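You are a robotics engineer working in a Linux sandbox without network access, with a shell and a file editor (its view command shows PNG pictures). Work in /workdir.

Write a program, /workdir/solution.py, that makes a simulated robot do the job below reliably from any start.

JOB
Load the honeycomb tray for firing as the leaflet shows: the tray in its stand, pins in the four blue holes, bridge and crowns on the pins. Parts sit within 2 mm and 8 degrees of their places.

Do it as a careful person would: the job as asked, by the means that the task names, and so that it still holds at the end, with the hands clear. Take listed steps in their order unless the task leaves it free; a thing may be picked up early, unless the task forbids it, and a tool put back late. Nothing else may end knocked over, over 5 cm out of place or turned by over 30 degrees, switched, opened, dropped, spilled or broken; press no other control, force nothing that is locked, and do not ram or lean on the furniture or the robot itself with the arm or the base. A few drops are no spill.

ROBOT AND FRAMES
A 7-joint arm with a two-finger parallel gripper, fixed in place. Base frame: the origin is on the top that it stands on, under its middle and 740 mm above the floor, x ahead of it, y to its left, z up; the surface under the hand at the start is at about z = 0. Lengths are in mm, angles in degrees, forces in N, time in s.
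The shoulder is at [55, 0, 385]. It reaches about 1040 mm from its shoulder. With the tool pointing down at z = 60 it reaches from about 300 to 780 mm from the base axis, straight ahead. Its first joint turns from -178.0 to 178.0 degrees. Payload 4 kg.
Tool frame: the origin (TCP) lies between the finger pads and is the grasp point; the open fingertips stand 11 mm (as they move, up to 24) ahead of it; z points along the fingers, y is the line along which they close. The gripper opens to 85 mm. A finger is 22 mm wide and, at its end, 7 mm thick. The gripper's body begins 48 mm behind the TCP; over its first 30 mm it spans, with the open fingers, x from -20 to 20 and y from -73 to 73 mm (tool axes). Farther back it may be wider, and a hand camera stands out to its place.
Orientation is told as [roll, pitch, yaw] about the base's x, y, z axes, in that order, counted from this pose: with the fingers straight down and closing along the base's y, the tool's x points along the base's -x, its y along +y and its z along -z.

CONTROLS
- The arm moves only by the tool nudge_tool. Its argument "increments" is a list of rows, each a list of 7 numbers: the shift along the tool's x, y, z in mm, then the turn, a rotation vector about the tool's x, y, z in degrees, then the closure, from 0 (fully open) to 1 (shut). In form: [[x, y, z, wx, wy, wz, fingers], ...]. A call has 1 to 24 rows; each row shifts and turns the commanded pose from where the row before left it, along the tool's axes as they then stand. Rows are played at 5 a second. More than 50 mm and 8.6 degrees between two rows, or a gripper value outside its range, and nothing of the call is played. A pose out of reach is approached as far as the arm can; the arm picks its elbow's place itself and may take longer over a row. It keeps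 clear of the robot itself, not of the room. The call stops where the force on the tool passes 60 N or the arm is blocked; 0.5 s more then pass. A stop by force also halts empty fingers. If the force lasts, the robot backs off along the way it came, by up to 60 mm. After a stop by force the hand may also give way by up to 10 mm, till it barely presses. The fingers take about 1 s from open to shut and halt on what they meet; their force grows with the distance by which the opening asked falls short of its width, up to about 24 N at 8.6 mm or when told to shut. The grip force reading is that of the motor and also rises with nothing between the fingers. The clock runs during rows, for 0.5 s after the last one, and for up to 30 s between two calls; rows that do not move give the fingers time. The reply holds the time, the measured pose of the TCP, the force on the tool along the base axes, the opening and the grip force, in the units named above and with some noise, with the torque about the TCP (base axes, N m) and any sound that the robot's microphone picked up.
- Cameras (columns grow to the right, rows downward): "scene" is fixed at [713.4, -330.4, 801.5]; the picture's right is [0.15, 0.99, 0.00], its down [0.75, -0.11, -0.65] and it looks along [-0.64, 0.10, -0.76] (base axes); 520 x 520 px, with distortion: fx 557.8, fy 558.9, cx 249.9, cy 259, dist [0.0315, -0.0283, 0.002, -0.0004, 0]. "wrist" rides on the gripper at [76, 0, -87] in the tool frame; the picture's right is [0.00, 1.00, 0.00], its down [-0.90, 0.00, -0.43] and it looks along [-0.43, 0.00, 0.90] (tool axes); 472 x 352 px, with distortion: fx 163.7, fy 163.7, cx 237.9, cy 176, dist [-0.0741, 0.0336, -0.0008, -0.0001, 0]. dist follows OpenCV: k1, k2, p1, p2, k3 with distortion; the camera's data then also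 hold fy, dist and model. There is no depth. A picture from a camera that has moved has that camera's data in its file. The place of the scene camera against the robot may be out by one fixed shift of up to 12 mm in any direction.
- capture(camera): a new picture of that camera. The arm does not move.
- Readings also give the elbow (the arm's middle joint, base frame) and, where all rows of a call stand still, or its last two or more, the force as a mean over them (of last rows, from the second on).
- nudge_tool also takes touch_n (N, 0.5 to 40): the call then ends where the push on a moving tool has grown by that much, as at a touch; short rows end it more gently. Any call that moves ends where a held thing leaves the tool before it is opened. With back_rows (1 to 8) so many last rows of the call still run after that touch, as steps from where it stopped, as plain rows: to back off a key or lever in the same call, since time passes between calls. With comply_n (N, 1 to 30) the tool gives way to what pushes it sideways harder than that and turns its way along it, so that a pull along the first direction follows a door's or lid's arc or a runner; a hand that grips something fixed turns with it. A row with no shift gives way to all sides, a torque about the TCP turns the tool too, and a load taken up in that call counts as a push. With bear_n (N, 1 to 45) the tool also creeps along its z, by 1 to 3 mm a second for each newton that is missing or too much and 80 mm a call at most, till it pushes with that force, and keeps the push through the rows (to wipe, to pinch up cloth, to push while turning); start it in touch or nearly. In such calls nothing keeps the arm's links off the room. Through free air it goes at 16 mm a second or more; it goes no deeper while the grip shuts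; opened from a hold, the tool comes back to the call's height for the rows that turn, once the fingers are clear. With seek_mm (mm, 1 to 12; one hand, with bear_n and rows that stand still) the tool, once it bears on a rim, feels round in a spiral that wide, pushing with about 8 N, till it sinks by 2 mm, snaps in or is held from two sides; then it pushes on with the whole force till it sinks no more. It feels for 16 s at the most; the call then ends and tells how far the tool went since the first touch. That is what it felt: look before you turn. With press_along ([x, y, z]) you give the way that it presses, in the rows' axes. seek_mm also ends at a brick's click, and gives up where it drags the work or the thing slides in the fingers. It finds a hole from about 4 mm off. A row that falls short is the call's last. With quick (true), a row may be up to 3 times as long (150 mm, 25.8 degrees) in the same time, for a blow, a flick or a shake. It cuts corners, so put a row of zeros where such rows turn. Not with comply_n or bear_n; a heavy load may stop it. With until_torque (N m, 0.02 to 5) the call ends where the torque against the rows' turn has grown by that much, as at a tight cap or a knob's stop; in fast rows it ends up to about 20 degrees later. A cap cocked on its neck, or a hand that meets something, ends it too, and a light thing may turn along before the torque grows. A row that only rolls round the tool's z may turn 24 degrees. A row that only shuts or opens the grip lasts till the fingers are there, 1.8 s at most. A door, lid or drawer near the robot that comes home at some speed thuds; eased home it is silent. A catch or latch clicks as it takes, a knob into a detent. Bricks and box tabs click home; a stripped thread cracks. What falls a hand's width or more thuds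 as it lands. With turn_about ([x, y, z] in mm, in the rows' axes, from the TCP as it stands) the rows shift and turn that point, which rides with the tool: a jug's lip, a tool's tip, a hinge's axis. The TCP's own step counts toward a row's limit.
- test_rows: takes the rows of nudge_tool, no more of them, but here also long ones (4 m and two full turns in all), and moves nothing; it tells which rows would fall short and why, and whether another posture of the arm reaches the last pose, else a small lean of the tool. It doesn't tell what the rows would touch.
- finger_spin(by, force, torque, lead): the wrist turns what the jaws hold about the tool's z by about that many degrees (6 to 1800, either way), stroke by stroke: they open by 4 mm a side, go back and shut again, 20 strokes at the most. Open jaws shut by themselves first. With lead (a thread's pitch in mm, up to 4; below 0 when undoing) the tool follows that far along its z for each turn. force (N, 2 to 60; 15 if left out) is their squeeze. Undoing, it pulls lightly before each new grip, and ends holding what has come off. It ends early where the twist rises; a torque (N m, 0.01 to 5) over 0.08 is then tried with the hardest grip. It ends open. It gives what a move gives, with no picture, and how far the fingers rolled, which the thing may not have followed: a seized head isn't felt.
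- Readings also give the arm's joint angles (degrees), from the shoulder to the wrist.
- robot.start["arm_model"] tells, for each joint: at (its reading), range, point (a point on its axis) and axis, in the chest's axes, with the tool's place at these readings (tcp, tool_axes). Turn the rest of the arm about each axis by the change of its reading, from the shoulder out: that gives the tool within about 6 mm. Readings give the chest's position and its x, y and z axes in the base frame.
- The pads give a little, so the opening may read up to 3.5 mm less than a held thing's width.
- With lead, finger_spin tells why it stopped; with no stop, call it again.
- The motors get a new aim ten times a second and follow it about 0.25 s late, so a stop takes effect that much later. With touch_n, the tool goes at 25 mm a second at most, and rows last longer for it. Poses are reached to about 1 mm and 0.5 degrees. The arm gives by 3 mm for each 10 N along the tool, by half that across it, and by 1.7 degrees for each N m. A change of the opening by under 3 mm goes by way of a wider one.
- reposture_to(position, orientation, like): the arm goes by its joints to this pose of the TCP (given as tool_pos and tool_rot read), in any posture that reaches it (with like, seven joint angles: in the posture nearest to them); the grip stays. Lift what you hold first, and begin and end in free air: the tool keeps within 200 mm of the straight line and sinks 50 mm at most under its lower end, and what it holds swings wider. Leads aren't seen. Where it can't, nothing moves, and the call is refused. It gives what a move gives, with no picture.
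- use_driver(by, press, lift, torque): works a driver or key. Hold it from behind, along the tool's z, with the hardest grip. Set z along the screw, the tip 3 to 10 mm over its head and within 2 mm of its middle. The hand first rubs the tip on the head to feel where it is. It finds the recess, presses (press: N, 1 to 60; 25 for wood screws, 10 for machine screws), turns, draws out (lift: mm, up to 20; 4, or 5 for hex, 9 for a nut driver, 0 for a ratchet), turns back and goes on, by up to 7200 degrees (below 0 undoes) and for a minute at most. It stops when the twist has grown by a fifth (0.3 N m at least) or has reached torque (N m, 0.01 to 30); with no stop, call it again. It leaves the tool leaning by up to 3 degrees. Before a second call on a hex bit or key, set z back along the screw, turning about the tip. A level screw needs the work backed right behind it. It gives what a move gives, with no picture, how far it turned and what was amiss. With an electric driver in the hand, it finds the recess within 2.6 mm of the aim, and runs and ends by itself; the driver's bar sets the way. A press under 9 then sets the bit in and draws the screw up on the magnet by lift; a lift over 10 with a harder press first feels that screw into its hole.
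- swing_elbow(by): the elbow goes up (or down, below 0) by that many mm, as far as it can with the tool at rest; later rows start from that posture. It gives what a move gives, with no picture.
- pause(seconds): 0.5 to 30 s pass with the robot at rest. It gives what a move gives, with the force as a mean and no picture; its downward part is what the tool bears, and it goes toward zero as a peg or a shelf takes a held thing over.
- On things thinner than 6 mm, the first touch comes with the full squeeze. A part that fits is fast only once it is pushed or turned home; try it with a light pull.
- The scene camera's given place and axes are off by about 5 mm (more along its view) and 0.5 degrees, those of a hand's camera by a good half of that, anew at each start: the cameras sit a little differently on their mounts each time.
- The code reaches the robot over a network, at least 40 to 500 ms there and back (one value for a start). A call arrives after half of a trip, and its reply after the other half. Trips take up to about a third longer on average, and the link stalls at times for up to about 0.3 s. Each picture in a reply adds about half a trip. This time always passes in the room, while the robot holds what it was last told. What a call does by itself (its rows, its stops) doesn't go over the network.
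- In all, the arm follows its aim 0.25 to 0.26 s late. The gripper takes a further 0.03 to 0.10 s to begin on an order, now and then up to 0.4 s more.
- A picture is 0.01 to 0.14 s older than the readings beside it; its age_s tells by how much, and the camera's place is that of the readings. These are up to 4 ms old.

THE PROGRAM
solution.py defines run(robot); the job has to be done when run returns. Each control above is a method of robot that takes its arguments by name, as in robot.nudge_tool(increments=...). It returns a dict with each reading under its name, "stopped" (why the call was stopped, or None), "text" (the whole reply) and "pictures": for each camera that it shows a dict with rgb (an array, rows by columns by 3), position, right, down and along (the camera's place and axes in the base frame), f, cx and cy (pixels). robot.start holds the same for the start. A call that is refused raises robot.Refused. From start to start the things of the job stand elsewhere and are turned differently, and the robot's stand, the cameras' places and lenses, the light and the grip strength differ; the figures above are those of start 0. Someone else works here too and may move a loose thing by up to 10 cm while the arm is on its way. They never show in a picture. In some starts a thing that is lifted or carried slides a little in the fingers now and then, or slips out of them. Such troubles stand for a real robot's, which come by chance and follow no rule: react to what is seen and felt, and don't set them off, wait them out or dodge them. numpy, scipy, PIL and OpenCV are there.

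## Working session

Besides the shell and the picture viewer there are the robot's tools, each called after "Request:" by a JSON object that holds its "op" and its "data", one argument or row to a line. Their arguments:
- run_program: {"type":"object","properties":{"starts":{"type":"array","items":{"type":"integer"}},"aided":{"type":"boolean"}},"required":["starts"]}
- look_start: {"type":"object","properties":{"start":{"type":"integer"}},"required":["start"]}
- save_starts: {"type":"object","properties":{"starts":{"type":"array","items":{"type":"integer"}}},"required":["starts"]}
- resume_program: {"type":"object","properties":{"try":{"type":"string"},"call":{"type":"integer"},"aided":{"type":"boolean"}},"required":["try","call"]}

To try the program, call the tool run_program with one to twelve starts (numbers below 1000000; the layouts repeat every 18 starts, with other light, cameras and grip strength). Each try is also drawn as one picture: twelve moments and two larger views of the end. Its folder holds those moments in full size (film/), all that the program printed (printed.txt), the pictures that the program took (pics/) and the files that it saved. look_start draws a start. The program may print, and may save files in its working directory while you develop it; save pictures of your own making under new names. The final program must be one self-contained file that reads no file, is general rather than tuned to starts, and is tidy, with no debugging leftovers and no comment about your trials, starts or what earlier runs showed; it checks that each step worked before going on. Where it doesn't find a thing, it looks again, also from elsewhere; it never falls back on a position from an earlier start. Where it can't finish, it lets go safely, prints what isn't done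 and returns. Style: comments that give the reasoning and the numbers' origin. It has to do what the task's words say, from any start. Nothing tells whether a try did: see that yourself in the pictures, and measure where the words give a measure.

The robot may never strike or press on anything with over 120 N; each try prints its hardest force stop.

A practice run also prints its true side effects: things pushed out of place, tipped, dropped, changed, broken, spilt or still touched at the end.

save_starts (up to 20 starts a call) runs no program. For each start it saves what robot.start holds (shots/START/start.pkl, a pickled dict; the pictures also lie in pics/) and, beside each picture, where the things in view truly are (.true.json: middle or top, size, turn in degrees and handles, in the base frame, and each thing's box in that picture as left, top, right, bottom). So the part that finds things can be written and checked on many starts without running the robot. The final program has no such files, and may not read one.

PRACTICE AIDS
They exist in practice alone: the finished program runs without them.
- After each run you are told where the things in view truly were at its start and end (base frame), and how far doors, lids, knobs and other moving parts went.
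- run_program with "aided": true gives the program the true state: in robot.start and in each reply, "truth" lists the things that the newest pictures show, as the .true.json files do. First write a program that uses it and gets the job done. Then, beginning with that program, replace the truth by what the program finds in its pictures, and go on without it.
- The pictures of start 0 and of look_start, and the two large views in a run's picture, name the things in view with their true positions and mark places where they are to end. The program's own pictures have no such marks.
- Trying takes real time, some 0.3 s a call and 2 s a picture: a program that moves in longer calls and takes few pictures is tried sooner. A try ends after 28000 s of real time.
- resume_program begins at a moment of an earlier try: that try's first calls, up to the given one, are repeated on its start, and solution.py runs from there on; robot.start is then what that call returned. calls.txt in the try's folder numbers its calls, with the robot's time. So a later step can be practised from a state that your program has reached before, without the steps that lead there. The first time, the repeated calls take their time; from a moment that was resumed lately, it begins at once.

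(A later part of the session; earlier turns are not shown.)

```bash
cd /workdir && sed -n 800,1160p solution.py
```

```text
        if floor != POST_FLOOR:         # there a tooth is to be taken from its post
            things += [(tooth.pos, kind.length / 2) for kind in (CROWN, BRIDGE) for tooth in self.holders[kind]]
        if self.seated:
            things += [(point, 11.0) for point in self.tray.outer(grid(28.5, 19.0)).reshape(-1, 3)]
            things += [(self.tray.outer(BLUE_HOLES[hole] + UP * PIN_STANDS), kind.width / 2)
                       for kind, holes in LOADS if (kind, holes) not in self.missing for hole in holes]
        gaps = [np.linalg.norm((points - top)[..., :2], axis=-1).min() - radius
                for top, radius in things if top[2] > floor + 2]
        # The board is higher than a pin that lies beside it; the tray is tall enough to be gripped there.
        if self.seated and floor < BOARD_TOP:
            gaps.append(self.off_board(points).min())
        return min(gaps)

    def finger_gap(self, places, axes, widths, floor):
        """The gap round fingers whose tips come to these places and close between these two widths.
        Low things only matter to their thin ends."""
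        gaps = []
        for height, thick in ((0, FINGER_END), (3.5, FINGER_THICK)):
            across = np.linspace(min(widths) / 2, max(widths) / 2 + thick, 9)
            hull = [[x, y, 0] for x in np.linspace(-FINGER_HALF, FINGER_HALF, 9) for y in np.r_[across, -across]]
            gaps.append(self.gap(np.reshape(places, (-1, 1, 3)) + hull @ axes.T, floor + height))
        return min(gaps)

    def off_board(self, points):
        """How far the points are outside the board's outline; below 0 inside it."""
        return (abs(self.board.inner(points)[..., :2]) - BOARD_HALF).max(-1)

    def is_clear(self, poses):
        """Whether the way through the poses is no tighter than its two ends."""
        frame = self.tool
        needed = min(0, self.margin(*poses[-1]), self.margin(frame.pos, frame.axes)) - 5
        for row in self.hand.rows_to(poses, 30.0):
            frame = frame.moved(row[:3], row[3:])
            if self.margin(frame.pos, frame.axes) < needed:
                return False
        return True

    def travel(self, pos, axes):
        """To this pose, but no lower than CARRY: straight if that is clear, else by way of the
        board's middle, where the hand has room to turn if it is upright."""
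        hand = self.hand
        hand.rise(CARRY)
        if self.board and not hand.holding and hand.is_contorted():
            # A move by the joints may sink by 50 mm and swing the hand about, so it is made up high.
            hand.rise(2 * CARRY)
            hand.straighten(np.array([*self.board.pos[:2], 2.5 * CARRY]))
        pos = np.array([*pos[:2], max(pos[2], CARRY)])
        way = [(pos, axes)]
        if self.board and not self.is_clear(way):
            hub = np.array([*self.board.pos[:2], max(pos[2], hand.pos[2], 130)])
            way = [(hub, tool_axes(split_axes(end)[0])) for end in (hand.axes, axes)] + way
        hand.move(*way)

    def view(self, camera="wrist"):
        picture = self.robot.capture(camera=camera)["pictures"][camera]
        if camera == "scene":
            return View(picture)
        return View(picture, self.tool.times(self.mount), self.tool)

    def look(self, over, height, yaw, lean=0.0):
        """A picture with the camera over this place, the hand as near this yaw and lean as is clear.
        As a last resort, close to the robot, the camera stands farther out."""
        def pose(change, more, out):
            axes = tool_axes(yaw + change, lean + more)
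            eye = np.array([*over[:2], height + 1.5 * more]) - out * heading(self.hand.easy_yaw(over))
            return eye - axes @ self.mount.pos, axes

        def worth(choice):
            return 100 * min(self.margin(*pose(*choice)), 5) - abs(choice[0]) - 5 * choice[1] - 10 * choice[2]

        pos, axes = pose(*max(itertools.product(range(-180, 180, 15), (0, 10, 20), (0, 40, 80, 120)), key=worth))
        self.travel(pos, axes)
        if pos[2] < CARRY - 5:
            self.hand.move((pos, axes))
        return self.view()

    def easy(self, frame):
        """Of the two ways along the frame's x, the one that suits the last joint."""
        yaw = self.hand.easy_yaw(frame.pos)
        return yaw + wrap(frame.yaw - yaw, 180.0)

    # ------------------------------------------------------------ finding things

    def far_views(self):
        """The fixed camera's picture, then pictures from above the leaflet's height, round the robot."""
        hand = self.hand
        hand.move((hand.pos + UP * max(0, LEAFLET_TOP + 45 - hand.pos[2]), hand.axes))
        yield self.view("scene")
        start = bearing(hand.pos - hand.shoulder)
        for change in (0, 35, 70, 35, 0, -35, -70):
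            yield self.look(hand.shoulder + 500 * heading(start + change), 420, start + change + 180)

    def find_board(self):
        """Roughly from afar, then with the leaflet from above. The whole board scores 0.55 to 0.8."""
        for view in self.far_views():
            camera = view.camera
            aim = camera.pos - camera.axes[:, 2] * camera.pos[2] / camera.axes[2, 2]
            rough, score = find_board(view, aim, 450.0, range(0, 180, 3), 5.0)
            if score < 0.45 or np.linalg.norm(rough.pos) > 700:
                continue
            yaw = self.easy(rough)
            view = self.look(rough.pos - 100 * heading(yaw), 410, yaw)
            # The arm may have hidden one end of the board, so allow for half its length.
            board, score = find_board(view, rough.pos, (420.0, 130.0), yaw + np.arange(-5, 5.1, 0.5), 2.0)
            if score > 0.45:
                self.board, self.leaflet = board, find_leaflet(view, board)
                for along in (0, -200):
                    self.leaflet = self.leaflet or find_leaflet(
                        self.look(board.outer([along, 0, 0]), 410, yaw), board)
                return
        raise Trouble("the firing board was not found")

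    def sight(self, view, plane, half):
        """Looks for the tray in a close picture. Each sighting also improves the camera's
        calibration; one that disagrees with the last ones means that the tray has moved."""
        sighting = sight_tray(view, plane, half)
        if sighting is None:
            return False
        agrees = bool(self.groups) and np.linalg.norm(sighting.tray.pos - self.groups[-1][-1].tray.pos) < 14
        if agrees:
            groups = self.groups[:-1] + [self.groups[-1] + [sighting]]
            mount, tray, agrees = calibrate(self.nominal, groups)
        if not agrees:
            groups = [group for group in self.groups if len(group) > 1] + [[sighting]]
            mount, tray, _ = calibrate(self.nominal, groups)
        self.groups, self.mount, self.tray = groups, mount, tray
        return True

    def study_tray(self, around):
        """Sights the tray from above and from three sides: turning the hand shows where the
        camera sits beside the tool's axis, leaning it shows where along it."""
        easy = self.hand.easy_yaw(around)
        if not self.sight(self.look(around - 40 * heading(easy), CLOSE + 20, easy), Frame.level(around), 110.0):
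            return False
        for change, lean, back in ((100, 0, 0), (-100, 0, 0), (0, 25, 110)):
            over = self.tray.pos - back * heading(easy + change)
            self.sight(self.look(over, CLOSE - lean, easy + change, lean), self.tray, 70.0)
        return len(self.groups[-1]) >= 3

    def find_tray(self):
        """Where it was last, else anywhere in reach. From afar the tray scores 0.55 to 0.85, other
        things about 0.3."""
        def allowed(points):
            return (np.linalg.norm(points, axis=-1) < 760) & self.is_in_sight(view, points)

        if self.tray and self.study_tray(self.tray.pos):
            return
        for x, y in ((-100, 0), (-200, -120), (50, -120), (-200, 80)):
            over = self.board.outer([x, y, 0])
            for camera in ("wrist", "scene"):
                view = self.look(over, 410, self.board.yaw) if camera == "wrist" else self.view(camera)
                around, likeness = spot_tray(view, self.board.outer([-60, 0, 0]), 340.0, allowed)
                if likeness > 0.4 and self.study_tray(around):
                    return
        raise Trouble("the tray was not found")

    def find_seat(self):
        """Where the tray's top belongs: the mean of two sights of the stand's pocket, which is
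        looked for in the board's middle first and then along it."""
        for along in (0, -60, 60, -120, 120):
            guess, found = Frame.level([*self.board.outer([along, 0, 0])[:2], POCKET_MID], self.board.yaw), []
            for change in (0, 90, -60):
                pocket = fit_pocket(self.look(guess.pos, CLOSE, self.board.yaw + change), guess)
                if pocket is None and not found and change:
                    break
                for other in found if pocket else []:
                    if np.linalg.norm(pocket.pos - other.pos) < 2 and abs(wrap(pocket.yaw - other.yaw)) < 2:
                        middle = (pocket.pos + other.pos)[:2] / 2
                        return Frame.level([*middle, POCKET_FLOOR + TRAY_THICK],
                                           other.yaw + wrap(pocket.yaw - other.yaw) / 2)
                if pocket:
                    guess, found = pocket, found + [pocket]
        raise Trouble("the stand's pocket was not found")

    def find_holders(self):
        """Scans the board, on both sides of the stand, for the small parts in their holders, and
        scans it again from other places if any is lacking."""
        for along in (110, -105, -165, 80, 130, -75, -135):
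            over = self.board.outer([along, 0, 0])
            view = self.look(over, CLOSE, self.board.yaw)
            teeth, tops = (Frame.level([*over[:2], z], self.board.yaw) for z in (TOOTH_RIM + TOOTH_HIGH / 2, PIN_TOP))
            found = [(kind, part) for kind in (BRIDGE, CROWN) for part in find_on_board(view, teeth, (70, 65), kind)]
            found += [(PIN, Frame.level(top)) for top in find_pin_tops(view, tops, (50, 65))]
            for kind, part in found:
                taken = [other.pos for parts in self.holders.values() for other in parts]
                if (all(np.linalg.norm((part.pos - other)[:2]) > 15 for other in taken)
                        and np.linalg.norm((part.pos - self.seat.pos)[:2]) > STAND_RADIUS + 10
                        and self.off_board(part.pos) < -8):
                    self.holders[kind].append(part)
            if all(len(parts) >= sum(k is kind for k, _ in LOADS) for kind, parts in self.holders.items()):
                break

    # ------------------------------------------------------------ the tray

    def tray_grasp(self, failed):
        """The tool's pose in the tray's frame: of four sides and a few leans, the one that keeps
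        farthest from limits, pins and the stand, both where the tray lies and at its seat. A side
        that has failed at this place loses 8 mm of its claim, and that very grasp 3 mm more."""
        fingers = np.array([[x, y, 0] for x in (-FINGER_HALF, 0, FINGER_HALF) for y in (-41, -33, 33, 41)])

        def grasp(quarter, lean):
            # The fingers' lowest corner stays 3 mm above the tray's underside.
            axes, depth = tool_axes(quarter, lean), TRAY_THICK - 3 - FINGER_HALF * abs(np.sin(np.radians(lean)))
            return Frame(-UP * depth - axes @ fingertip(2 * TRAY_HALF), axes)

        def worth(choice):
            here, there = (frame.times(grasp(*choice)) for frame in (self.tray, self.seat))
            least = min(self.margin(here.pos, here.axes), self.margin(there.pos, there.axes),
                        self.gap(here.outer(fingers), self.tray.pos[2] - TRAY_THICK))
            penalty = sum(8 * (other[0] == choice[0]) + 3 * (other == choice) for other in failed)
            return min(least, 10) - 0.3 * abs(choice[1]) - abs(self.hand.twist(there.pos, there.axes)) / 100 - penalty

        choice = max(itertools.product((0, 90, 180, 270), range(-32, 25, 8)), key=worth)
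        self.tray_grasps.append((self.tray.pos, choice))
        return grasp(*choice)

    def carry_tray(self, goal):
        """To the goal, by the shortest way that does not lead over pins or porcelain."""
        fragile = np.array([part.pos[:2] for parts in self.holders.values() for part in parts]).reshape(-1, 2)
        start = self.hand.pos

        def cost(via):
            total = 0.0
            for a, b in ((start, via), (via, goal.pos)):
                gaps = np.linalg.norm(np.linspace(a, b, 20)[:, None, :2] - fragile, axis=2).min(1, initial=48)
                total += np.linalg.norm(b - a) * (1 + (48 - gaps).mean() / 4)
            return total

        vias = [np.array([*p[:2], goal.pos[2]]) for p in self.board.outer(grid((260, 160), 20)).reshape(-1, 3)]
        tilt = split_axes(goal.axes)[1]
        twist = (self.hand.twist(start, self.hand.axes) + self.hand.twist(goal.pos, goal.axes)) / 2
        for via in sorted(vias + [(start + goal.pos) / 2], key=cost)[:40]:
            way = [(via, turn(tilt) @ tool_axes(self.hand.easy_yaw(via) + twist)), (goal.pos, goal.axes)]
            if self.is_clear(way):
                return self.hand.move(*way, step=20.0)
        self.travel(goal.pos, goal.axes)

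    def is_in_pocket(self):
        """Only in the pocket does the tray lie level at this height, and its cut corners let it in
        only one way round. On the pocket's wall it would be 5 mm higher, or tilted by 5 degrees."""
        off, tilt = self.tray.pos[2] - POCKET_FLOOR - TRAY_THICK, np.linalg.norm(tilt_to(self.tray.axes[:, 2]))
        return abs(off) < 2 and tilt < 2.5

    def move_tray(self):
        """Takes the tray, which has just been sighted, and lowers it into the pocket."""
        failed = [choice for place, choice in self.tray_grasps if np.linalg.norm(place - self.tray.pos) < 4]
        hand, grasp = self.hand, self.tray_grasp(failed)
        goal = self.tray.times(grasp)
        hand.open(2 * TRAY_HALF + 12)
        self.travel(goal.pos, goal.axes)
        # Someone may have moved it meanwhile: look from over it, and again with the fingers round it.
        if not self.sight(self.view(), self.tray, 70.0) or len(self.groups[-1]) == 1:
            raise Retry("the tray is no longer where it was")
        goal = self.tray.times(grasp)
        hand.settle(np.zeros(3), goal.pos, goal.axes, 1.0)
        if not hand.lower(goal.pos[2] + 14, 4.0) and hand.pos[2] < goal.pos[2] + 17:
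            hand.lower(goal.pos[2])
        if hand.pos[2] > goal.pos[2] + 3:
            raise Retry("the fingers did not get down round the tray")
        # A steeply leant camera may not resolve the holes; at a second try the grip's width has to do.
        between = sight_tray(self.view(), self.tray, 45.0)
        tray = between.tray if between else self.tray
        if not (between or failed) or np.linalg.norm(tray.pos - self.tray.pos) > 4:
            raise Retry("the tray is not seen between the fingers")
        hand.take(2 * TRAY_HALF, 16)
        in_hand = self.tool.inverse().times(tray)

        # Carried with its underside 12 mm above the pins; it may slide, so it is measured on arrival.
        goal = self.seat.moved(UP * (PIN_TOP + 12 - POCKET_FLOOR)).times(in_hand.inverse())
        try:
            hand.lift(goal.pos[2])
            self.carry_tray(goal)
        finally:
            self.tray = self.tool.times(in_hand)        # if it slips out, the search begins here
        held = sight_tray(self.view(), self.tray, 45.0)
        if held:
            in_hand = self.tool.inverse().times(held.tray)
        goal, underside = self.seat.times(in_hand.inverse()), in_hand.outer(-UP * TRAY_THICK)
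        hand.settle(underside, self.seat.pos, goal.axes, 1.0)
        hand.lower(goal.pos[2] + 8, 4.0)
        # The pocket is 5 mm deep with 0.7 mm of play. The fingertips meet its wall with the tray
        # 3 mm in, and it sinks the rest when they open.
        for miss in ((0, 0), (0.7, 0), (-0.7, 0), (0, 0.7), (0, -0.7)):
            hand.rise(goal.pos[2] + 8)
            hand.settle(underside, self.seat.outer([*miss, 0]), goal.axes, 0.4)
            hand.lower(goal.pos[2] - 4)
            if hand.pos[2] < goal.pos[2] + 3.6:
                break
        hand.open(2 * TRAY_HALF + 12)
        self.tray = self.tool.times(in_hand)

    def load_tray(self):
        self.find_tray()
        if not self.is_in_pocket():
            # A tray that lies on the stand hides the pocket; then the last sight of it has to do.
            if not (self.seat and self.tray.pos[2] > BOARD_TOP + TRAY_THICK + 3
                    and np.linalg.norm((self.tray.pos - self.seat.pos)[:2]) < STAND_RADIUS + TRAY_HALF):
                self.seat = self.find_seat()
            if np.linalg.norm((self.seat.pos - self.board.pos)[:2]) < 12:
                # A stand in the board's middle, seen from close by, shows the board's place better.
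                self.board = Frame.level([*self.seat.pos[:2], BOARD_TOP],
                                         self.board.yaw + wrap(self.seat.yaw - self.board.yaw, 90.0))
            if not any(self.holders.values()):
                self.find_holders()
            self.move_tray()
            self.find_tray()
            if not self.is_in_pocket():
                raise Retry("the tray does not sit in the pocket")
        self.tray = self.seat = Frame.level(self.tray.pos, self.tray.yaw)
        self.before = {along: self.look_at_strip(along) for along in STRIPS}
        self.seated = True

    # ------------------------------------------------------------ handling small parts

    def reach(self, tip, aim, axes, early):
        """Brings this point of the fingertips down to the aim, or until they touch no more than
        'early' above it; True if they have touched."""
        hand, goal = self.hand, aim - axes @ tip
        self.travel(goal, axes)
        if hand.lower(goal[2] + 26, 5.0):
            raise Retry("the hand met something above the part")
        hand.settle(tip, aim, axes, 0.7)
        touched = hand.lower(goal[2], 2.0)
        if touched and hand.pos[2] > goal[2] + early:
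            raise Retry("the fingers met something on their way to the part")
        return touched

    def pick(self, point, aim, axes, width, squeeze, offset=0.0, slack=1.2, early=2.5):
        """Grips with the fingertips, at this offset from their middle, at the aim, and lifts. Gives
        the part's point in the tool's frame, where the fingers have centred it between them."""
        hand = self.hand
        hand.open(width + 8)
        # The fingers lengthen as they close, so they come off the floor first. Not so at a lying pin:
        # its axis is only 2.4 mm up, and they would ride over it.
        if self.reach(fingertip(width, offset), aim, axes, early) and width > PIN.width:
            hand.shift(UP, 1.0)
        hand.take(width, squeeze, slack)
        in_hand = self.tool.inner(point)
        hand.lift(CARRY)
        return in_hand * [1, 0, 1]

    def put(self, in_hand, target, axes, depth):
        """Lowers the held point through the target, where it enters, by about 'depth', and lets go.
        Stopped at the entry, it has missed by a hair or has slid down in the fingers. The first
        touch often nudges the loose pin or tray into line; if not, feeling round finds the way."""
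        hand = self.hand
        goal = target - axes @ in_hand
        self.travel(goal, axes)
        hand.settle(in_hand, target, axes, 0.8)
        if hand.lower(goal[2] + 3, 3.0):
            hand.rise(hand.pos[2] + 3)
        hand.settle(in_hand, target, axes, 0.45)
        for _ in range(2):
            hand.lower(goal[2] - depth - 3)
            if hand.pos[2] < goal[2] - depth + 2:
                break
        else:
            hand.play([STILL] * 3, bear_n=4, seek_mm=2.5, press_along=[float(v) for v in hand.axes.T @ -UP])
        hand.open(hand.width + 7)

    def lay(self, in_hand, point, axes):
```

```bash
cd /workdir && sed -n 1160,1510p solution.py
```

```text
    def lay(self, in_hand, point, axes):
        """Sets the held part down on the board, with its point over this one."""
        hand = self.hand
        goal = point - axes @ in_hand
        self.travel(goal, axes)
        if not hand.lower(goal[2] + 12, 5.0):
            hand.lower(goal[2] - 12)
        hand.shift(UP, 1.0)
        hand.open(hand.width + 8)

    def let_go(self):
        """Sets down whatever the fingers hold, opens them and rises clear."""
        hand = self.hand
        if hand.holding:
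            with contextlib.suppress(Retry):
                hand.lower(0.0, 3.0)
        hand.open(hand.width + 8)
        hand.rise(CARRY)

    # ------------------------------------------------------------ parts that have fallen

    def look_at_strip(self, along):
        """Always with the same opening, so that the fingers' shadows stay the same."""
        self.hand.rise(CARRY)
        self.hand.open(20.0)
        return self.look(self.seat.pos + along * heading(self.board.yaw), CLOSE + 10, self.board.yaw)

    def floor_at(self, point):
        """The height to which the fingers may go down round a part at this place. Seen from over
        the board, a pin that lies beside it can seem to be up to 2 mm inside its edge."""
        posts = [tooth.pos for tooth in self.holders[CROWN] + self.holders[BRIDGE]]
        if abs(self.tray.inner(point)[:2]).max() < POCKET_HALF + 2:
            return self.tray.pos[2]
        if np.linalg.norm((point - self.seat.pos)[:2]) < STAND_RADIUS:
            return POCKET_FLOOR
        if any(np.linalg.norm((point - post)[:2]) < 5 for post in posts):
            return POST_FLOOR
        return BOARD_TOP if self.off_board(point) < -2 else 0.0

    def ground(self, eye, point):
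        """Where a part that is seen at this point lies: 4 mm above the first thing on its line of sight."""
        for floor in (self.tray.pos[2], POCKET_FLOOR, BOARD_TOP, 0.0):
            pos = eye + (point - eye) * (eye[2] - floor - 4) / (eye[2] - point[2])
            if self.floor_at(pos) >= floor:
                break
        return pos

    def find_fallen(self, kind):
        """The greatest novelty on the board and the table round it, or None. A part amounts to 20 or
        more on the board but only 8 on the pale table, and the gap by an emptied holder to as much
        as 20; so the right outline counts fourfold. Each earlier try at a place halves its claim."""
        found = []
        for along, before in self.before.items():
            view = self.look_at_strip(along)
            middle = self.seat.pos + along * heading(self.board.yaw)
            plane = Frame.level([*middle[:2], BOARD_TOP + 4], self.board.yaw)
            for darker in (False, True):
                for amount, part in find_new(before, view, plane, (76.0, 230.0), darker):
                    for outline in find_on_board(view, Frame.level(part.pos), 28.0, kind):
                        if np.linalg.norm(outline.pos - part.pos) < 8:
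                            amount, part = 4 * amount, outline
                    pos = self.ground(view.camera.pos, part.pos)
                    if darker and self.floor_at(pos) != POCKET_FLOOR:
                        continue        # only the stand's steel may be brighter than a part
                    if amount > 5 and abs(plane.inner(pos)[0]) < 58 and self.is_in_sight(view, pos):
                        found.append((amount, Frame(pos, part.axes)))
            if kind is PIN and along == 0:
                found += [(40.0, pin) for pin in find_stray_pins(view, self.tray)]
        return max(found, key=lambda pair: pair[0] / 2 ** self.tries_at(pair[1].pos), default=(0, None))[1]

    def tries_at(self, point):
        return sum(np.linalg.norm((point - other)[:2]) < 4 for other in self.handled)

    def clear_spot(self):
        """The place on the board with the most room for a hand that lies nearly flat, its fingers
        along the frame's x. Lying flat, the hand turns only half as far before the last joint stops."""
        def room(spot):
            poses = [(spot.outer([-30, 0, height]), tool_axes(spot.yaw + 180, lean))
                     for height in (15, CARRY) for lean in (0, -50, -FLAT)]
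            under = spot.outer([[back, 0, 0] for back in range(-240, 1, 30)])
            return min(self.gap(under, BOARD_TOP), 90 - abs(self.hand.twist(*poses[0])),
                       *(self.margin(*pose) for pose in poses))

        points = self.board.outer(grid(np.subtract(BOARD_HALF, 25), 25.0)).reshape(-1, 3)
        return max((Frame.level(point, self.board.yaw + 180 + yaw) for point in points for yaw in range(-90, 91, 15)),
                   key=room)

    def sweep(self, part, kind):
        """With shut fingers, pushes a part about 25 mm from a place too tight for a grasp: along the lane
        that has room for the fingers, leads it farthest into the open and has not been tried."""
        hand, floor, push = self.hand, self.floor_at(part.pos), 30.0
        body = part.outer(np.outer(np.linspace(-0.5, 0.5, 7), [kind.length - kind.width, 0, 0]))

        def plan(way, turned, side):
            lane = Frame.level([*part.pos[:2], floor + 1], self.board.yaw + way).moved([0, side, 0])
            deep, wide = (FINGER_END, FINGER_HALF) if turned % 180 else (FINGER_HALF, FINGER_END)
            x, y, _ = lane.inner(body).T
            start = lane.moved([x[abs(y) < wide + kind.width / 2].min() - kind.width / 2 - 3 - deep, 0, 0])
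            axes, places = tool_axes(lane.yaw + turned), start.outer([[x, 0, 0] for x in (0, push / 2, push)])
            room = min(np.mean([self.finger_gap(places, axes, (0, 0), floor + higher) for higher in (0, 3.5)]),
                       *(self.margin(place - axes @ fingertip(0.0), axes, 0.0) for place in places[::2]), 2)
            end = body + push * heading(lane.yaw)
            gain = min(self.gap(end, floor), self.leaflet_gap(end).min(), 20)
            return room + 0.1 * gain - 0.05 * abs(side) - 2 * self.tries_at(start.pos), start, axes

        _, start, axes = max((plan(*choice) for choice in itertools.product(
            range(0, 360, 30), (0, 90, 180, 270), range(-8, 9, 2))), key=lambda option: option[0])
        self.handled.append(start.pos)
        hand.open(0.0)
        if self.reach(fingertip(0.0), start.pos, axes, 3.0):
            hand.shift(UP, 1.0)
        # Only the fingers' thin ends pass between two sockets; 4 mm up, they still take a pin along.
        for higher in (2, 1, 0):
            if hand.shift((start.outer([push, 0, 0]) - hand.pos) * [1, 1, 0], 1.5, touch_n=3):
                break
            hand.shift(UP * higher, 1.0)

    def bring(self, part, kind, spot, swing):
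        """Takes a part from where it lies, by the grasp with the most room round the fingers, and
        lays it on the spot, turned by 'swing'."""
        floor = self.floor_at(part.pos)
        point = np.array([*part.pos[:2], floor])

        def span(angle):
            return kind.width if angle % 180 == 0 and kind is not CROWN else kind.length

        def room(angle, offset, lean):
            axes, opening = tool_axes(part.yaw + angle, lean), span(angle) + 8
            closed = kind.length if angle % 180 == 90 else kind.width
            margin = min(self.margin(place - pose @ fingertip(opening, offset), pose, opening)
                         for place, pose in ((point, axes), (spot.pos, turn(UP * swing) @ axes)))
            # The margin has about 4 mm to spare, which the gap has not.
            return min(self.finger_gap(point - offset * axes[:, 0], axes, (opening, closed), floor), margin / 2 + 2, 4)

        def cost(angle, offset, lean):
            # Closing askew turns the part; an end that stands out past the fingers is shoved aside.
            askew = kind is not CROWN and angle % 90 != 0
            out = abs(offset) + kind.length / 2 * abs(heading(angle)[0]) > FINGER_HALF + 1
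            return 0.1 * abs(offset) + 0.05 * lean + 0.1 * span(angle) + askew * (100 if out else 1.5)

        # A leaning hand, needed close to the robot, reaches the floor with one corner only.
        holds = [(0, 0), (-4, 0), (4, 0), (-9, 0), (9, 0), (8, 8), (8, 16), (8, 24)]
        grasps = [(angle, *hold) for angle in range(0, 360, 30) for hold in holds]
        angle, offset, lean = max(grasps, key=lambda grasp: room(*grasp) - cost(*grasp))
        # Where a grasp has no room or has failed, sweeping and grasping are tried in turn.
        tight = (room(angle, offset, lean) < 0) != self.tries_at(point) % 2 and floor != POST_FLOOR
        self.handled.append(point)
        if tight and np.linalg.norm((point - spot.pos)[:2]) > 25:
            self.sweep(part, kind)
            raise Retry(f"the fingers had no room round a fallen {kind.name}")
        axes, width = tool_axes(part.yaw + angle, lean), span(angle)
        in_hand = self.pick(point, point - UP * 1.5, axes, width, width, offset, slack=width - 2, early=18.0)
        self.lay(in_hand, spot.pos, turn(UP * swing) @ axes)

    def pick_flat(self, end, way, back, width):
        """Grips a part that lies on the board with its lower end at this point, pointing this way.
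        The hand comes from behind, nearly flat, and only a corner of the fingers reaches the
        board, 'back' from that end. Raising the hand then stands the part up."""
        hand = self.hand
        corner = np.array([*(end - back * heading(way))[:2], BOARD_TOP - 2])
        above, upright, flat = corner + UP * (CARRY + 30), tool_axes(way + 180), tool_axes(way + 180, -FLAT)
        # At a lean of about 20 degrees the wrist is straight, and may flip. It does not if the
        # hand leans through that in the arm's own plane.
        leant_in = turn(35 * heading(hand.easy_yaw(above) + 90)) @ upright
        self.travel(above, upright)
        try:
            hand.move((above, leant_in), (above, flat))
            return self.pick(end, corner, flat, width, 9, -FINGER_HALF, slack=2.0, early=4.5)
        except Retry:
            self.let_go()
            raise
        finally:
            hand.move((above, leant_in), (above, upright))

    def recover(self, kind, part):
        """Brings a fallen part to the clear spot and turns it there until it can be loaded: a tooth
        upright, a pin with its foot pointing along the spot's x. Gives its frame."""
        spot = self.clear_spot()
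        if np.linalg.norm((part.pos - spot.pos)[:2]) > 12:
            self.bring(part, kind, spot, 0.0)
        # A tooth on its cusps takes two quarter turns, each perhaps after a swing; allow twice that.
        for _ in range(9):
            view = self.look(spot.pos, CLOSE - 45, spot.yaw + 180)
            parts = find_on_board(view, spot.moved(UP * min(kind.width, TOOTH_HIGH) / 2), 36.0, kind)
            if not parts:
                # A pin that has come out of a wrong hole may have stayed upright.
                tops = find_pin_tops(view, spot.moved(UP * PIN.length), 18.0) if kind is PIN else []
                if tops:
                    return Frame.level(tops[0])
                raise Retry(f"the {kind.name} is not on the spot where it was laid")
            part = min(parts, key=lambda part: np.linalg.norm(part.pos - spot.pos))
            way = pin_way(view, part) if kind is PIN else tooth_way(view, part, kind, spot.yaw)
            if way is None:
                return part
            swing = wrap(spot.yaw - way)
            if abs(swing) > 15 or np.linalg.norm(part.pos - spot.pos) > 12:
                self.bring(part, kind, spot, swing)
            elif kind is PIN:
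                return Frame.level(part.pos, way)
            else:
                # Gripped 1.5 mm from its rim, the tooth is held by its upright walls. At a lean of
                # 8 degrees the fingers' other corner is then only 2 mm below the rim.
                width = kind.length if kind is BRIDGE else TOOTH_HIGH
                in_hand = self.pick_flat(part.pos + TOOTH_HIGH / 2 * heading(way), way, 1.5, width)
                self.lay(in_hand, spot.pos, tool_axes(way + 180, 8))
        raise Retry(f"the {kind.name} could not be stood up")

    # ------------------------------------------------------------ pins and teeth

    def follow_board(self, motion):
        """The board lies loose. When it has been pushed, all that is known of it moves along."""
        self.board, self.seat = motion.times(self.board), motion.times(self.seat)
        self.holders = {kind: [motion.times(part) for part in parts] for kind, parts in self.holders.items()}
        for view in self.before.values():
            view.camera = motion.times(view.camera)

    def inspect(self):
        """Looks at the tray from above and notes what it still lacks. Unless the picture shows one
        more step done, a second one from another side may add to it."""
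        filled, expected = np.zeros(len(BLUE_HOLES)), len(self.missing) - 1
        view = first = self.look_at_strip(0)
        sighting = track_tray(view, self.tray)
        if not sighting.good:
            self.seated = False
            raise Retry("the tray is no longer where it was")
        last, self.tray = self.tray, Frame.level([*sighting.tray.pos[:2], self.tray.pos[2]], sighting.tray.yaw)
        if np.linalg.norm(self.tray.pos - last.pos) > 2.5:          # more than its play in the pocket
            self.follow_board(self.tray.times(last.inverse()))
        for again in (True, False):
            filled = np.maximum(filled, [2 if has_tooth(view, self.tray, hole) else has_pin(view, self.tray, hole)
                                         for hole in BLUE_HOLES])
            missing = [(kind, holes) for kind, holes in LOADS if filled[holes].min() < (1 if kind is PIN else 2)]
            if len(missing) <= expected or not filled.any():
                break
            if again:
                view = self.look(self.tray.pos, CLOSE + 10, self.board.yaw - 60)
        if len(missing) <= expected:
            self.before[0] = first
        self.missing = missing

    def fetch(self, kind):
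        """The next part of this kind, seen anew from straight above: in its holder, or on the board.
        Parts are taken in the holders' order, so one that is neither there nor loaded has fallen.
        A tooth that has been handled may have turned on its post, and counts as fallen too."""
        holders = self.holders[kind]
        number = sum(k is kind for k, _ in LOADS) - sum(k is kind for k, _ in self.missing)
        teeth = []
        if number < len(holders):
            holder = holders[number]
            view, plane = self.look(holder.pos, CLOSE, self.board.yaw), Frame.level(holder.pos)
            if kind is PIN:
                seen = [Frame.level(top) for top in find_pin_tops(view, plane, 12.0)]
            else:
                seen = teeth = find_on_board(view, plane, 26.0, kind)
            for part in seen:
                if np.linalg.norm(part.pos - holder.pos) < 2.5 and (kind is PIN or not self.tries_at(part.pos)):
                    self.handled.append(part.pos)
                    return part if kind is BRIDGE else Frame.level(part.pos, self.board.yaw)
        fallen = teeth[0] if teeth else self.find_fallen(kind)
        if fallen:
            print(f"Fetching a fallen {kind.name}.")
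            return self.recover(kind, fallen)
        del holders[number:number + 1]
        self.find_holders()
        raise Retry(f"a {kind.name} was not found")

    def load_pin(self, hole):
        pin = self.fetch(PIN)
        target, yaw = self.tray.outer(hole), self.easy(self.tray)
        if pin.pos[2] > PIN.length:
            # Upright. Fingertips 2 mm above the shoulder: on its straight part, clear of socket and tray.
            axes = tool_axes(yaw)
            foot = self.pick(pin.pos - UP * PIN.length, pin.pos - UP * (PIN_STANDS - 2), axes, PIN.width, 9)
            return self.put(foot, target, axes, PIN_FOOT)
        # The outline's middle lies 0.7 mm toward the thicker end. Held 12 mm from the foot, the pin
        # is 4.5 mm in its hole when the fingers' other corner meets the tray, and sinks the rest.
        foot = self.pick_flat(pin.outer([PIN.length / 2 + 0.7, 0, 0]), pin.yaw, 12.0, PIN.width)
        fingers = np.array([[x, y, 0] for x in range(-6, 25, 5) for y in (-13, -6, 6, 13)])
        choices = [tool_axes(yaw + change, 90 - FLAT) for change in (0, 45, -45, 90, -90)]
        axes = max(choices, key=lambda axes: min(self.margin(target + UP * 35, axes), 4,
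                                                 self.gap(target + fingers @ axes.T, target[2])))
        self.put(foot, target, axes, 4.5)

    def load_tooth(self, kind, holes):
        """Across the row a tooth is wider than its post, so it is gripped that way. Only the lower
        half of a tooth has upright walls: the fingertips go 3 mm below them, or down to the board."""
        tooth = self.fetch(kind)
        in_holder = tooth.pos[2] > TOOTH_RIM
        rim = np.array([*tooth.pos[:2], TOOTH_RIM if in_holder else BOARD_TOP])
        width, slack, skew, row = CROWN.length, 1.2, 0.0, self.tray
        if kind is CROWN and in_holder:
            # On its flats, for on its points it can swivel.
            skew = CROWN_FLATS
        elif kind is CROWN:
            # A fallen crown's outline gives its yaw only to 20 degrees, but closing on its narrow
            # sides, which are 3 degrees askew, turns it to within 5.
            width, slack, skew, row = CROWN.width, 0.6, 3.0, self.tray.moved(rotation=UP * 90)
        yaw = self.easy(tooth) - skew
        # Close to the robot the arm cannot fold enough for an upright hand, so it leans as little as needed.
        lean = next((lean for lean in range(0, 20, 2) if self.margin(rim + UP * 20, tool_axes(yaw, lean)) > -5), 20)
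        in_hand = self.pick(rim, rim - UP * 3, tool_axes(yaw, lean), width, 6, slack=slack,
                            early=2.5 if in_holder else 5.0)
        target = self.tray.outer(holes.mean(0) + UP * PIN_STANDS)
        self.put(in_hand, target, tool_axes(self.easy(row) - skew, lean), TOOTH_SINKS)

    # ------------------------------------------------------------ the whole

    def step(self):
        """Does the first thing that is still to do; True if the tray is seen to be complete."""
        if not self.board:
            self.find_board()
        if not self.seated:
            self.load_tray()
        self.inspect()
        if not self.missing:
            return True
        kind, holes = self.missing[0]
        if kind is PIN:
            self.load_pin(BLUE_HOLES[holes[0]])
        else:
            self.load_tooth(kind, BLUE_HOLES[holes])
        return False

    def run(self):
        """Steps on until all is done, or until so many steps in a row have brought no progress."""
        fewest, tries, reason = len(LOADS) + 1, 0, "a part does not stay in its place"
        while tries < TRIES:
            try:
                if self.step():
                    return
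            except (Retry, self.robot.Refused) as error:
                print(f"A step failed: {error}.")
                reason = error
                self.let_go()
            left = len(self.missing) + (not self.seated)
            tries, fewest = (0, left) if left < fewest else (tries + 1, fewest)
        raise Trouble(reason)


def run(robot):
    job = Job(robot)
    try:
        job.run()
    except (Trouble, Retry, robot.Refused) as error:
        left = ([] if job.seated else ["tray"]) + [kind.name for kind, _ in job.missing]
        print(f"Stopped: {error}. Not in place: {', '.join(left)}.")
    with contextlib.suppress(Retry, robot.Refused):
        job.let_go()
        job.hand.rise(2 * CARRY)
```

Request:
{"op": "run_program", "data": {
  "starts": [150,151,152,153,154,155,156,157,158,159,160,161]
}}

```text
start 150: the program ran to its end; ended at 387 s after 219 calls; force stops 0; side effects: none; picture: runs/048_start150/film.png
truly, at the start (base frame, mm): honeycomb tray middle [121.0, -442.0, 10.0], turned -143.0 degrees; firing pin middle [181.0, -407.0, 20.0], turned -45.0 degrees; unglazed crown middle [57.0, -283.0, 19.0], turned 135.0 degrees; unglazed crown middle [29.0, -254.0, 19.0], turned 135.0 degrees; porcelain bridge middle [85.0, -226.0, 19.0], turned 135.0 degrees; leaflet middle [-65.0, -493.0, 133.0], turned 130.0 degrees; steel tray stand middle [145.0, -322.0, 16.0], turned 135.0 degrees; firing board middle [145.0, -322.0, 10.0], turned 135.0 degrees
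truly, at the end (base frame, mm): honeycomb tray middle [145.0, -322.0, 29.0], turned 135.0 degrees; unglazed crown middle [146.0, -300.0, 51.0], turned 135.0 degrees; unglazed crown middle [167.0, -322.0, 51.0], turned 134.0 degrees; porcelain bridge middle [135.0, -332.0, 51.0], turned 136.0 degrees; steel tray stand middle [145.0, -322.0, 16.0], turned 135.0 degrees; firing board middle [145.0, -322.0, 10.0], turned 135.0 degrees; leaflet middle [-65.0, -493.0, 133.0], turned 130.0 degrees

start 151: the program ran to its end; ended at 425 s after 240 calls; force stops 0; side effects: none; picture: runs/048_start151/film.png
truly, at the start (base frame, mm): honeycomb tray middle [243.0, -238.0, 7.0], turned -140.0 degrees; firing pin middle [226.0, -452.0, 20.0], turned -45.0 degrees; firing pin middle [204.0, -430.0, 20.0], turned -45.0 degrees; firing pin middle [181.0, -407.0, 20.0], turned -45.0 degrees; firing pin middle [249.0, -475.0, 20.0], turned -45.0 degrees; unglazed crown middle [57.0, -283.0, 19.0], turned 135.0 degrees; unglazed crown middle [29.0, -254.0, 19.0], turned 135.0 degrees; porcelain bridge middle [85.0, -226.0, 19.0], turned 135.0 degrees; leaflet middle [-47.0, -490.0, 133.0], turned 125.0 degrees; steel tray stand middle [145.0, -322.0, 16.0], turned 135.0 degrees; firing board middle [145.0, -322.0, 10.0], turned 135.0 degrees
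truly, at the end (base frame, mm): honeycomb tray middle [145.0, -321.0, 29.0], turned 135.0 degrees; unglazed crown middle [145.0, -300.0, 51.0], turned 135.0 degrees; unglazed crown middle [167.0, -321.0, 51.0], turned 135.0 degrees; porcelain bridge middle [135.0, -332.0, 51.0], turned 136.0 degrees; steel tray stand middle [145.0, -322.0, 16.0], turned 135.0 degrees; firing board middle [145.0, -322.0, 10.0], turned 135.0 degrees; leaflet middle [-47.0, -490.0, 133.0], turned 125.0 degrees
A step failed: it slipped out of the fingers.

start 152: the program ran to its end; ended at 410 s after 214 calls; force stops 0; side effects: none; picture: runs/048_start152/film.png
truly, at the start (base frame, mm): honeycomb tray middle [325.0, -423.0, 13.0], turned 128.0 degrees; firing pin middle [226.0, -453.0, 20.0], turned -45.0 degrees; firing pin middle [204.0, -430.0, 20.0], turned -45.0 degrees; firing pin middle [181.0, -407.0, 20.0], turned -45.0 degrees; firing pin middle [249.0, -475.0, 20.0], turned -45.0 degrees; unglazed crown middle [57.0, -283.0, 19.0], turned 135.0 degrees; unglazed crown middle [28.0, -254.0, 19.0], turned 135.0 degrees; porcelain bridge middle [85.0, -226.0, 19.0], turned 135.0 degrees; steel tray stand middle [145.0, -322.0, 16.0], turned 135.0 degrees; firing board middle [145.0, -322.0, 10.0], turned 135.0 degrees; folded teal shirt middle [470.0, -652.0, 29.0], turned 136.0 degrees; leaflet middle [9.0, -524.0, 133.0], turned 129.0 degrees; folded teal shirt middle [467.0, -659.0, 9.0], turned 134.0 degrees
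truly, at the end (base frame, mm): honeycomb tray middle [145.0, -322.0, 29.0], turned 135.0 degrees; unglazed crown middle [166.0, -322.0, 51.0], turned 134.0 degrees; unglazed crown middle [145.0, -301.0, 51.0], turned 134.0 degrees; porcelain bridge middle [134.0, -333.0, 51.0], turned 136.0 degrees; steel tray stand middle [145.0, -322.0, 16.0], turned 135.0 degrees; firing board middle [145.0, -322.0, 10.0], turned 135.0 degrees; leaflet middle [9.0, -524.0, 133.0], turned 129.0 degrees

start 153: the program ran to its end; ended at 363 s after 228 calls; force stops 0; side effects: none; picture: runs/048_start153/film.png
truly, at the start (base frame, mm): honeycomb tray middle [263.0, -420.0, 13.0], turned -51.0 degrees; firing pin middle [226.0, -452.0, 20.0], turned -45.0 degrees; firing pin middle [204.0, -430.0, 20.0], turned -45.0 degrees; firing pin middle [181.0, -407.0, 20.0], turned -45.0 degrees; firing pin middle [249.0, -475.0, 20.0], turned -45.0 degrees; unglazed crown middle [57.0, -283.0, 19.0], turned 135.0 degrees; unglazed crown middle [29.0, -254.0, 19.0], turned 135.0 degrees; porcelain bridge middle [85.0, -226.0, 19.0], turned 135.0 degrees; leaflet middle [-87.0, -471.0, 133.0], turned 145.0 degrees; steel tray stand middle [145.0, -322.0, 16.0], turned 135.0 degrees; firing board middle [145.0, -322.0, 10.0], turned 135.0 degrees
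truly, at the end (base frame, mm): honeycomb tray middle [146.0, -322.0, 29.0], turned 135.0 degrees; unglazed crown middle [146.0, -300.0, 51.0], turned 135.0 degrees; unglazed crown middle [167.0, -321.0, 51.0], turned 134.0 degrees; porcelain bridge middle [135.0, -333.0, 51.0], turned 136.0 degrees; steel tray stand middle [145.0, -322.0, 16.0], turned 135.0 degrees; firing board middle [145.0, -322.0, 10.0], turned 135.0 degrees; leaflet middle [-87.0, -471.0, 133.0], turned 145.0 degrees
A step failed: it slipped out of the fingers.

start 154: the program ran to its end; ended at 399 s after 210 calls; force stops 0; side effects: none; picture: runs/048_start154/film.png
truly, at the start (base frame, mm): honeycomb tray middle [325.0, -257.0, 7.0], turned -12.0 degrees; firing pin middle [226.0, -452.0, 20.0], turned -45.0 degrees; firing pin middle [204.0, -430.0, 20.0], turned -45.0 degrees; firing pin middle [249.0, -475.0, 20.0], turned -45.0 degrees; unglazed crown middle [57.0, -283.0, 19.0], turned 135.0 degrees; unglazed crown middle [29.0, -254.0, 19.0], turned 135.0 degrees; porcelain bridge middle [85.0, -226.0, 19.0], turned 135.0 degrees; steel tray stand middle [145.0, -322.0, 16.0], turned 135.0 degrees; firing board middle [145.0, -322.0, 10.0], turned 135.0 degrees; folded teal shirt middle [470.0, -652.0, 29.0], turned 136.0 degrees
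truly, at the end (base frame, mm): honeycomb tray middle [146.0, -322.0, 29.0], turned 135.0 degrees; unglazed crown middle [167.0, -322.0, 51.0], turned 135.0 degrees; unglazed crown middle [146.0, -300.0, 51.0], turned 133.0 degrees; porcelain bridge middle [135.0, -332.0, 51.0], turned 137.0 degrees; steel tray stand middle [145.0, -322.0, 16.0], turned 135.0 degrees; firing board middle [145.0, -322.0, 10.0], turned 135.0 degrees; leaflet middle [-58.0, -527.0, 133.0], turned 134.0 degrees

start 155: the program ran to its end; ended at 381 s after 225 calls; force stops 0; side effects: none; picture: runs/048_start155/film.png
truly, at the start (base frame, mm): honeycomb tray middle [182.0, -480.0, 11.0], turned 63.0 degrees; firing pin middle [226.0, -452.0, 20.0], turned -45.0 degrees; firing pin middle [204.0, -430.0, 20.0], turned -45.0 degrees; firing pin middle [181.0, -407.0, 20.0], turned -45.0 degrees; firing pin middle [249.0, -475.0, 20.0], turned -45.0 degrees; unglazed crown middle [57.0, -283.0, 19.0], turned 135.0 degrees; unglazed crown middle [29.0, -254.0, 19.0], turned 135.0 degrees; porcelain bridge middle [85.0, -226.0, 19.0], turned 135.0 degrees; leaflet middle [-90.0, -453.0, 133.0], turned 128.0 degrees; steel tray stand middle [145.0, -322.0, 16.0], turned 135.0 degrees; firing board middle [145.0, -322.0, 10.0], turned 135.0 degrees
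truly, at the end (base frame, mm): honeycomb tray middle [145.0, -322.0, 29.0], turned 135.0 degrees; unglazed crown middle [145.0, -301.0, 51.0], turned 135.0 degrees; unglazed crown middle [167.0, -322.0, 51.0], turned 135.0 degrees; porcelain bridge middle [134.0, -333.0, 51.0], turned 136.0 degrees; steel tray stand middle [145.0, -322.0, 16.0], turned 135.0 degrees; firing board middle [145.0, -322.0, 10.0], turned 135.0 degrees; leaflet middle [-90.0, -453.0, 133.0], turned 128.0 degrees

start 156: the program ran to its end; ended at 351 s after 219 calls; force stops 0; side effects: none; picture: runs/048_start156/film.png
truly, at the start (base frame, mm): honeycomb tray middle [315.0, -470.0, 10.0], turned 30.0 degrees; firing pin middle [226.0, -452.0, 20.0], turned -45.0 degrees; firing pin middle [204.0, -430.0, 20.0], turned -45.0 degrees; firing pin middle [181.0, -407.0, 20.0], turned -45.0 degrees; firing pin middle [249.0, -475.0, 20.0], turned -45.0 degrees; unglazed crown middle [57.0, -283.0, 19.0], turned 135.0 degrees; unglazed crown middle [29.0, -254.0, 19.0], turned 135.0 degrees; porcelain bridge middle [85.0, -226.0, 19.0], turned 135.0 degrees; steel tray stand middle [145.0, -322.0, 16.0], turned 135.0 degrees; firing board middle [145.0, -322.0, 10.0], turned 135.0 degrees
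truly, at the end (base frame, mm): honeycomb tray middle [145.0, -322.0, 29.0], turned 135.0 degrees; firing pin middle [145.0, -301.0, 40.0], turned -45.0 degrees; firing pin middle [128.0, -326.0, 40.0], turned -43.0 degrees; firing pin middle [141.0, -339.0, 40.0], turned -44.0 degrees; firing pin middle [166.0, -322.0, 40.0], turned -45.0 degrees; unglazed crown middle [146.0, -301.0, 51.0], turned 135.0 degrees; unglazed crown middle [167.0, -322.0, 51.0], turned 134.0 degrees; porcelain bridge middle [135.0, -332.0, 51.0], turned 136.0 degrees; steel tray stand middle [145.0, -322.0, 16.0], turned 135.0 degrees; firing board middle [145.0, -322.0, 10.0], turned 135.0 degrees; leaflet middle [-115.0, -450.0, 133.0], turned 144.0 degrees

start 157: the program ran to its end; ended at 327 s after 203 calls; force stops 0; side effects: none; picture: runs/048_start157/film.png
truly, at the start (base frame, mm): honeycomb tray middle [314.0, -361.0, 11.0], turned -176.0 degrees; firing pin middle [226.0, -452.0, 20.0], turned -45.0 degrees; firing pin middle [204.0, -430.0, 20.0], turned -45.0 degrees; firing pin middle [181.0, -407.0, 20.0], turned -45.0 degrees; firing pin middle [249.0, -475.0, 20.0], turned -45.0 degrees; unglazed crown middle [57.0, -283.0, 19.0], turned 135.0 degrees; unglazed crown middle [29.0, -254.0, 19.0], turned 135.0 degrees; porcelain bridge middle [85.0, -226.0, 19.0], turned 135.0 degrees; steel tray stand middle [145.0, -322.0, 16.0], turned 135.0 degrees; firing board middle [145.0, -322.0, 10.0], turned 135.0 degrees; leaflet middle [-86.0, -459.0, 133.0], turned 128.0 degrees
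truly, at the end (base frame, mm): honeycomb tray middle [145.0, -322.0, 29.0], turned 135.0 degrees; unglazed crown middle [146.0, -301.0, 51.0], turned 135.0 degrees; unglazed crown middle [167.0, -322.0, 51.0], turned 134.0 degrees; porcelain bridge middle [135.0, -333.0, 51.0], turned 136.0 degrees; steel tray stand middle [145.0, -322.0, 16.0], turned 135.0 degrees; firing board middle [145.0, -322.0, 10.0], turned 135.0 degrees; leaflet middle [-86.0, -459.0, 133.0], turned 128.0 degrees

start 158: the program ran to its end; ended at 358 s after 211 calls; force stops 0; side effects: none; picture: runs/048_start158/film.png
truly, at the start (base frame, mm): honeycomb tray middle [322.0, -314.0, 7.0], turned 106.0 degrees; firing pin middle [226.0, -452.0, 20.0], turned -45.0 degrees; firing pin middle [249.0, -475.0, 20.0], turned -45.0 degrees; unglazed crown middle [57.0, -283.0, 19.0], turned 135.0 degrees; unglazed crown middle [29.0, -254.0, 19.0], turned 135.0 degrees; porcelain bridge middle [85.0, -226.0, 19.0], turned 135.0 degrees; leaflet middle [-20.0, -547.0, 133.0], turned 135.0 degrees; steel tray stand middle [145.0, -322.0, 16.0], turned 135.0 degrees; firing board middle [145.0, -322.0, 10.0], turned 135.0 degrees
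truly, at the end (base frame, mm): honeycomb tray middle [146.0, -322.0, 29.0], turned 135.0 degrees; unglazed crown middle [146.0, -301.0, 51.0], turned 135.0 degrees; unglazed crown middle [167.0, -322.0, 51.0], turned 135.0 degrees; porcelain bridge middle [135.0, -332.0, 51.0], turned 136.0 degrees; steel tray stand middle [145.0, -322.0, 16.0], turned 135.0 degrees; firing board middle [145.0, -322.0, 10.0], turned 135.0 degrees; leaflet middle [-20.0, -547.0, 133.0], turned 135.0 degrees

start 159: the program ran to its end; ended at 382 s after 211 calls; force stops 0; side effects: none; picture: runs/048_start159/film.png
truly, at the start (base frame, mm): honeycomb tray middle [147.0, -450.0, 11.0], turned -134.0 degrees; firing pin middle [226.0, -452.0, 20.0], turned -45.0 degrees; firing pin middle [204.0, -430.0, 20.0], turned -45.0 degrees; firing pin middle [181.0, -407.0, 20.0], turned -45.0 degrees; firing pin middle [249.0, -475.0, 20.0], turned -45.0 degrees; unglazed crown middle [57.0, -283.0, 19.0], turned 135.0 degrees; unglazed crown middle [29.0, -254.0, 19.0], turned 135.0 degrees; porcelain bridge middle [85.0, -226.0, 19.0], turned 135.0 degrees; steel tray stand middle [145.0, -322.0, 16.0], turned 135.0 degrees; firing board middle [145.0, -322.0, 10.0], turned 135.0 degrees; leaflet middle [2.0, -530.0, 133.0], turned 134.0 degrees; folded teal shirt middle [470.0, -652.0, 29.0], turned 136.0 degrees; folded teal shirt middle [467.0, -659.0, 9.0], turned 134.0 degrees
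truly, at the end (base frame, mm): honeycomb tray middle [145.0, -322.0, 29.0], turned 135.0 degrees; unglazed crown middle [145.0, -301.0, 51.0], turned 135.0 degrees; unglazed crown middle [166.0, -322.0, 51.0], turned 134.0 degrees; porcelain bridge middle [134.0, -333.0, 51.0], turned 137.0 degrees; steel tray stand middle [145.0, -322.0, 16.0], turned 135.0 degrees; firing board middle [145.0, -322.0, 10.0], turned 135.0 degrees; leaflet middle [2.0, -530.0, 133.0], turned 134.0 degrees

start 160: the program ran to its end; ended at 331 s after 210 calls; force stops 0; side effects: none; picture: runs/048_start160/film.png
truly, at the start (base frame, mm): honeycomb tray middle [314.0, -420.0, 13.0], turned -74.0 degrees; firing pin middle [226.0, -452.0, 20.0], turned -45.0 degrees; firing pin middle [204.0, -430.0, 20.0], turned -45.0 degrees; firing pin middle [181.0, -407.0, 20.0], turned -45.0 degrees; firing pin middle [249.0, -475.0, 20.0], turned -45.0 degrees; unglazed crown middle [57.0, -283.0, 19.0], turned 135.0 degrees; unglazed crown middle [29.0, -254.0, 19.0], turned 135.0 degrees; porcelain bridge middle [85.0, -226.0, 19.0], turned 135.0 degrees; leaflet middle [-50.0, -523.0, 133.0], turned 141.0 degrees; steel tray stand middle [145.0, -322.0, 16.0], turned 135.0 degrees; firing board middle [145.0, -322.0, 10.0], turned 135.0 degrees
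truly, at the end (base frame, mm): honeycomb tray middle [145.0, -321.0, 29.0], turned 135.0 degrees; unglazed crown middle [145.0, -300.0, 51.0], turned 135.0 degrees; unglazed crown middle [167.0, -322.0, 51.0], turned 135.0 degrees; porcelain bridge middle [135.0, -332.0, 51.0], turned 136.0 degrees; steel tray stand middle [145.0, -322.0, 16.0], turned 135.0 degrees; firing board middle [145.0, -322.0, 10.0], turned 135.0 degrees; leaflet middle [-50.0, -523.0, 133.0], turned 141.0 degrees

start 161: the program ran to its end; ended at 338 s after 222 calls; force stops 0; side effects: none; picture: runs/048_start161/film.png
truly, at the start (base frame, mm): honeycomb tray middle [327.0, -456.0, 10.0], turned -51.0 degrees; firing pin middle [226.0, -452.0, 20.0], turned -45.0 degrees; firing pin middle [204.0, -430.0, 20.0], turned -45.0 degrees; firing pin middle [181.0, -407.0, 20.0], turned -45.0 degrees; firing pin middle [249.0, -475.0, 20.0], turned -45.0 degrees; unglazed crown middle [57.0, -283.0, 19.0], turned 135.0 degrees; unglazed crown middle [29.0, -254.0, 19.0], turned 135.0 degrees; porcelain bridge middle [85.0, -226.0, 19.0], turned 135.0 degrees; leaflet middle [-49.0, -489.0, 133.0], turned 127.0 degrees; steel tray stand middle [145.0, -322.0, 16.0], turned 135.0 degrees; firing board middle [145.0, -322.0, 10.0], turned 135.0 degrees
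truly, at the end (base frame, mm): honeycomb tray middle [145.0, -322.0, 29.0], turned 135.0 degrees; unglazed crown middle [145.0, -301.0, 51.0], turned 132.0 degrees; unglazed crown middle [167.0, -322.0, 51.0], turned 134.0 degrees; porcelain bridge middle [135.0, -332.0, 51.0], turned 137.0 degrees; steel tray stand middle [145.0, -322.0, 16.0], turned 135.0 degrees; firing board middle [145.0, -322.0, 10.0], turned 135.0 degrees; leaflet middle [-49.0, -489.0, 133.0], turned 127.0 degrees
```

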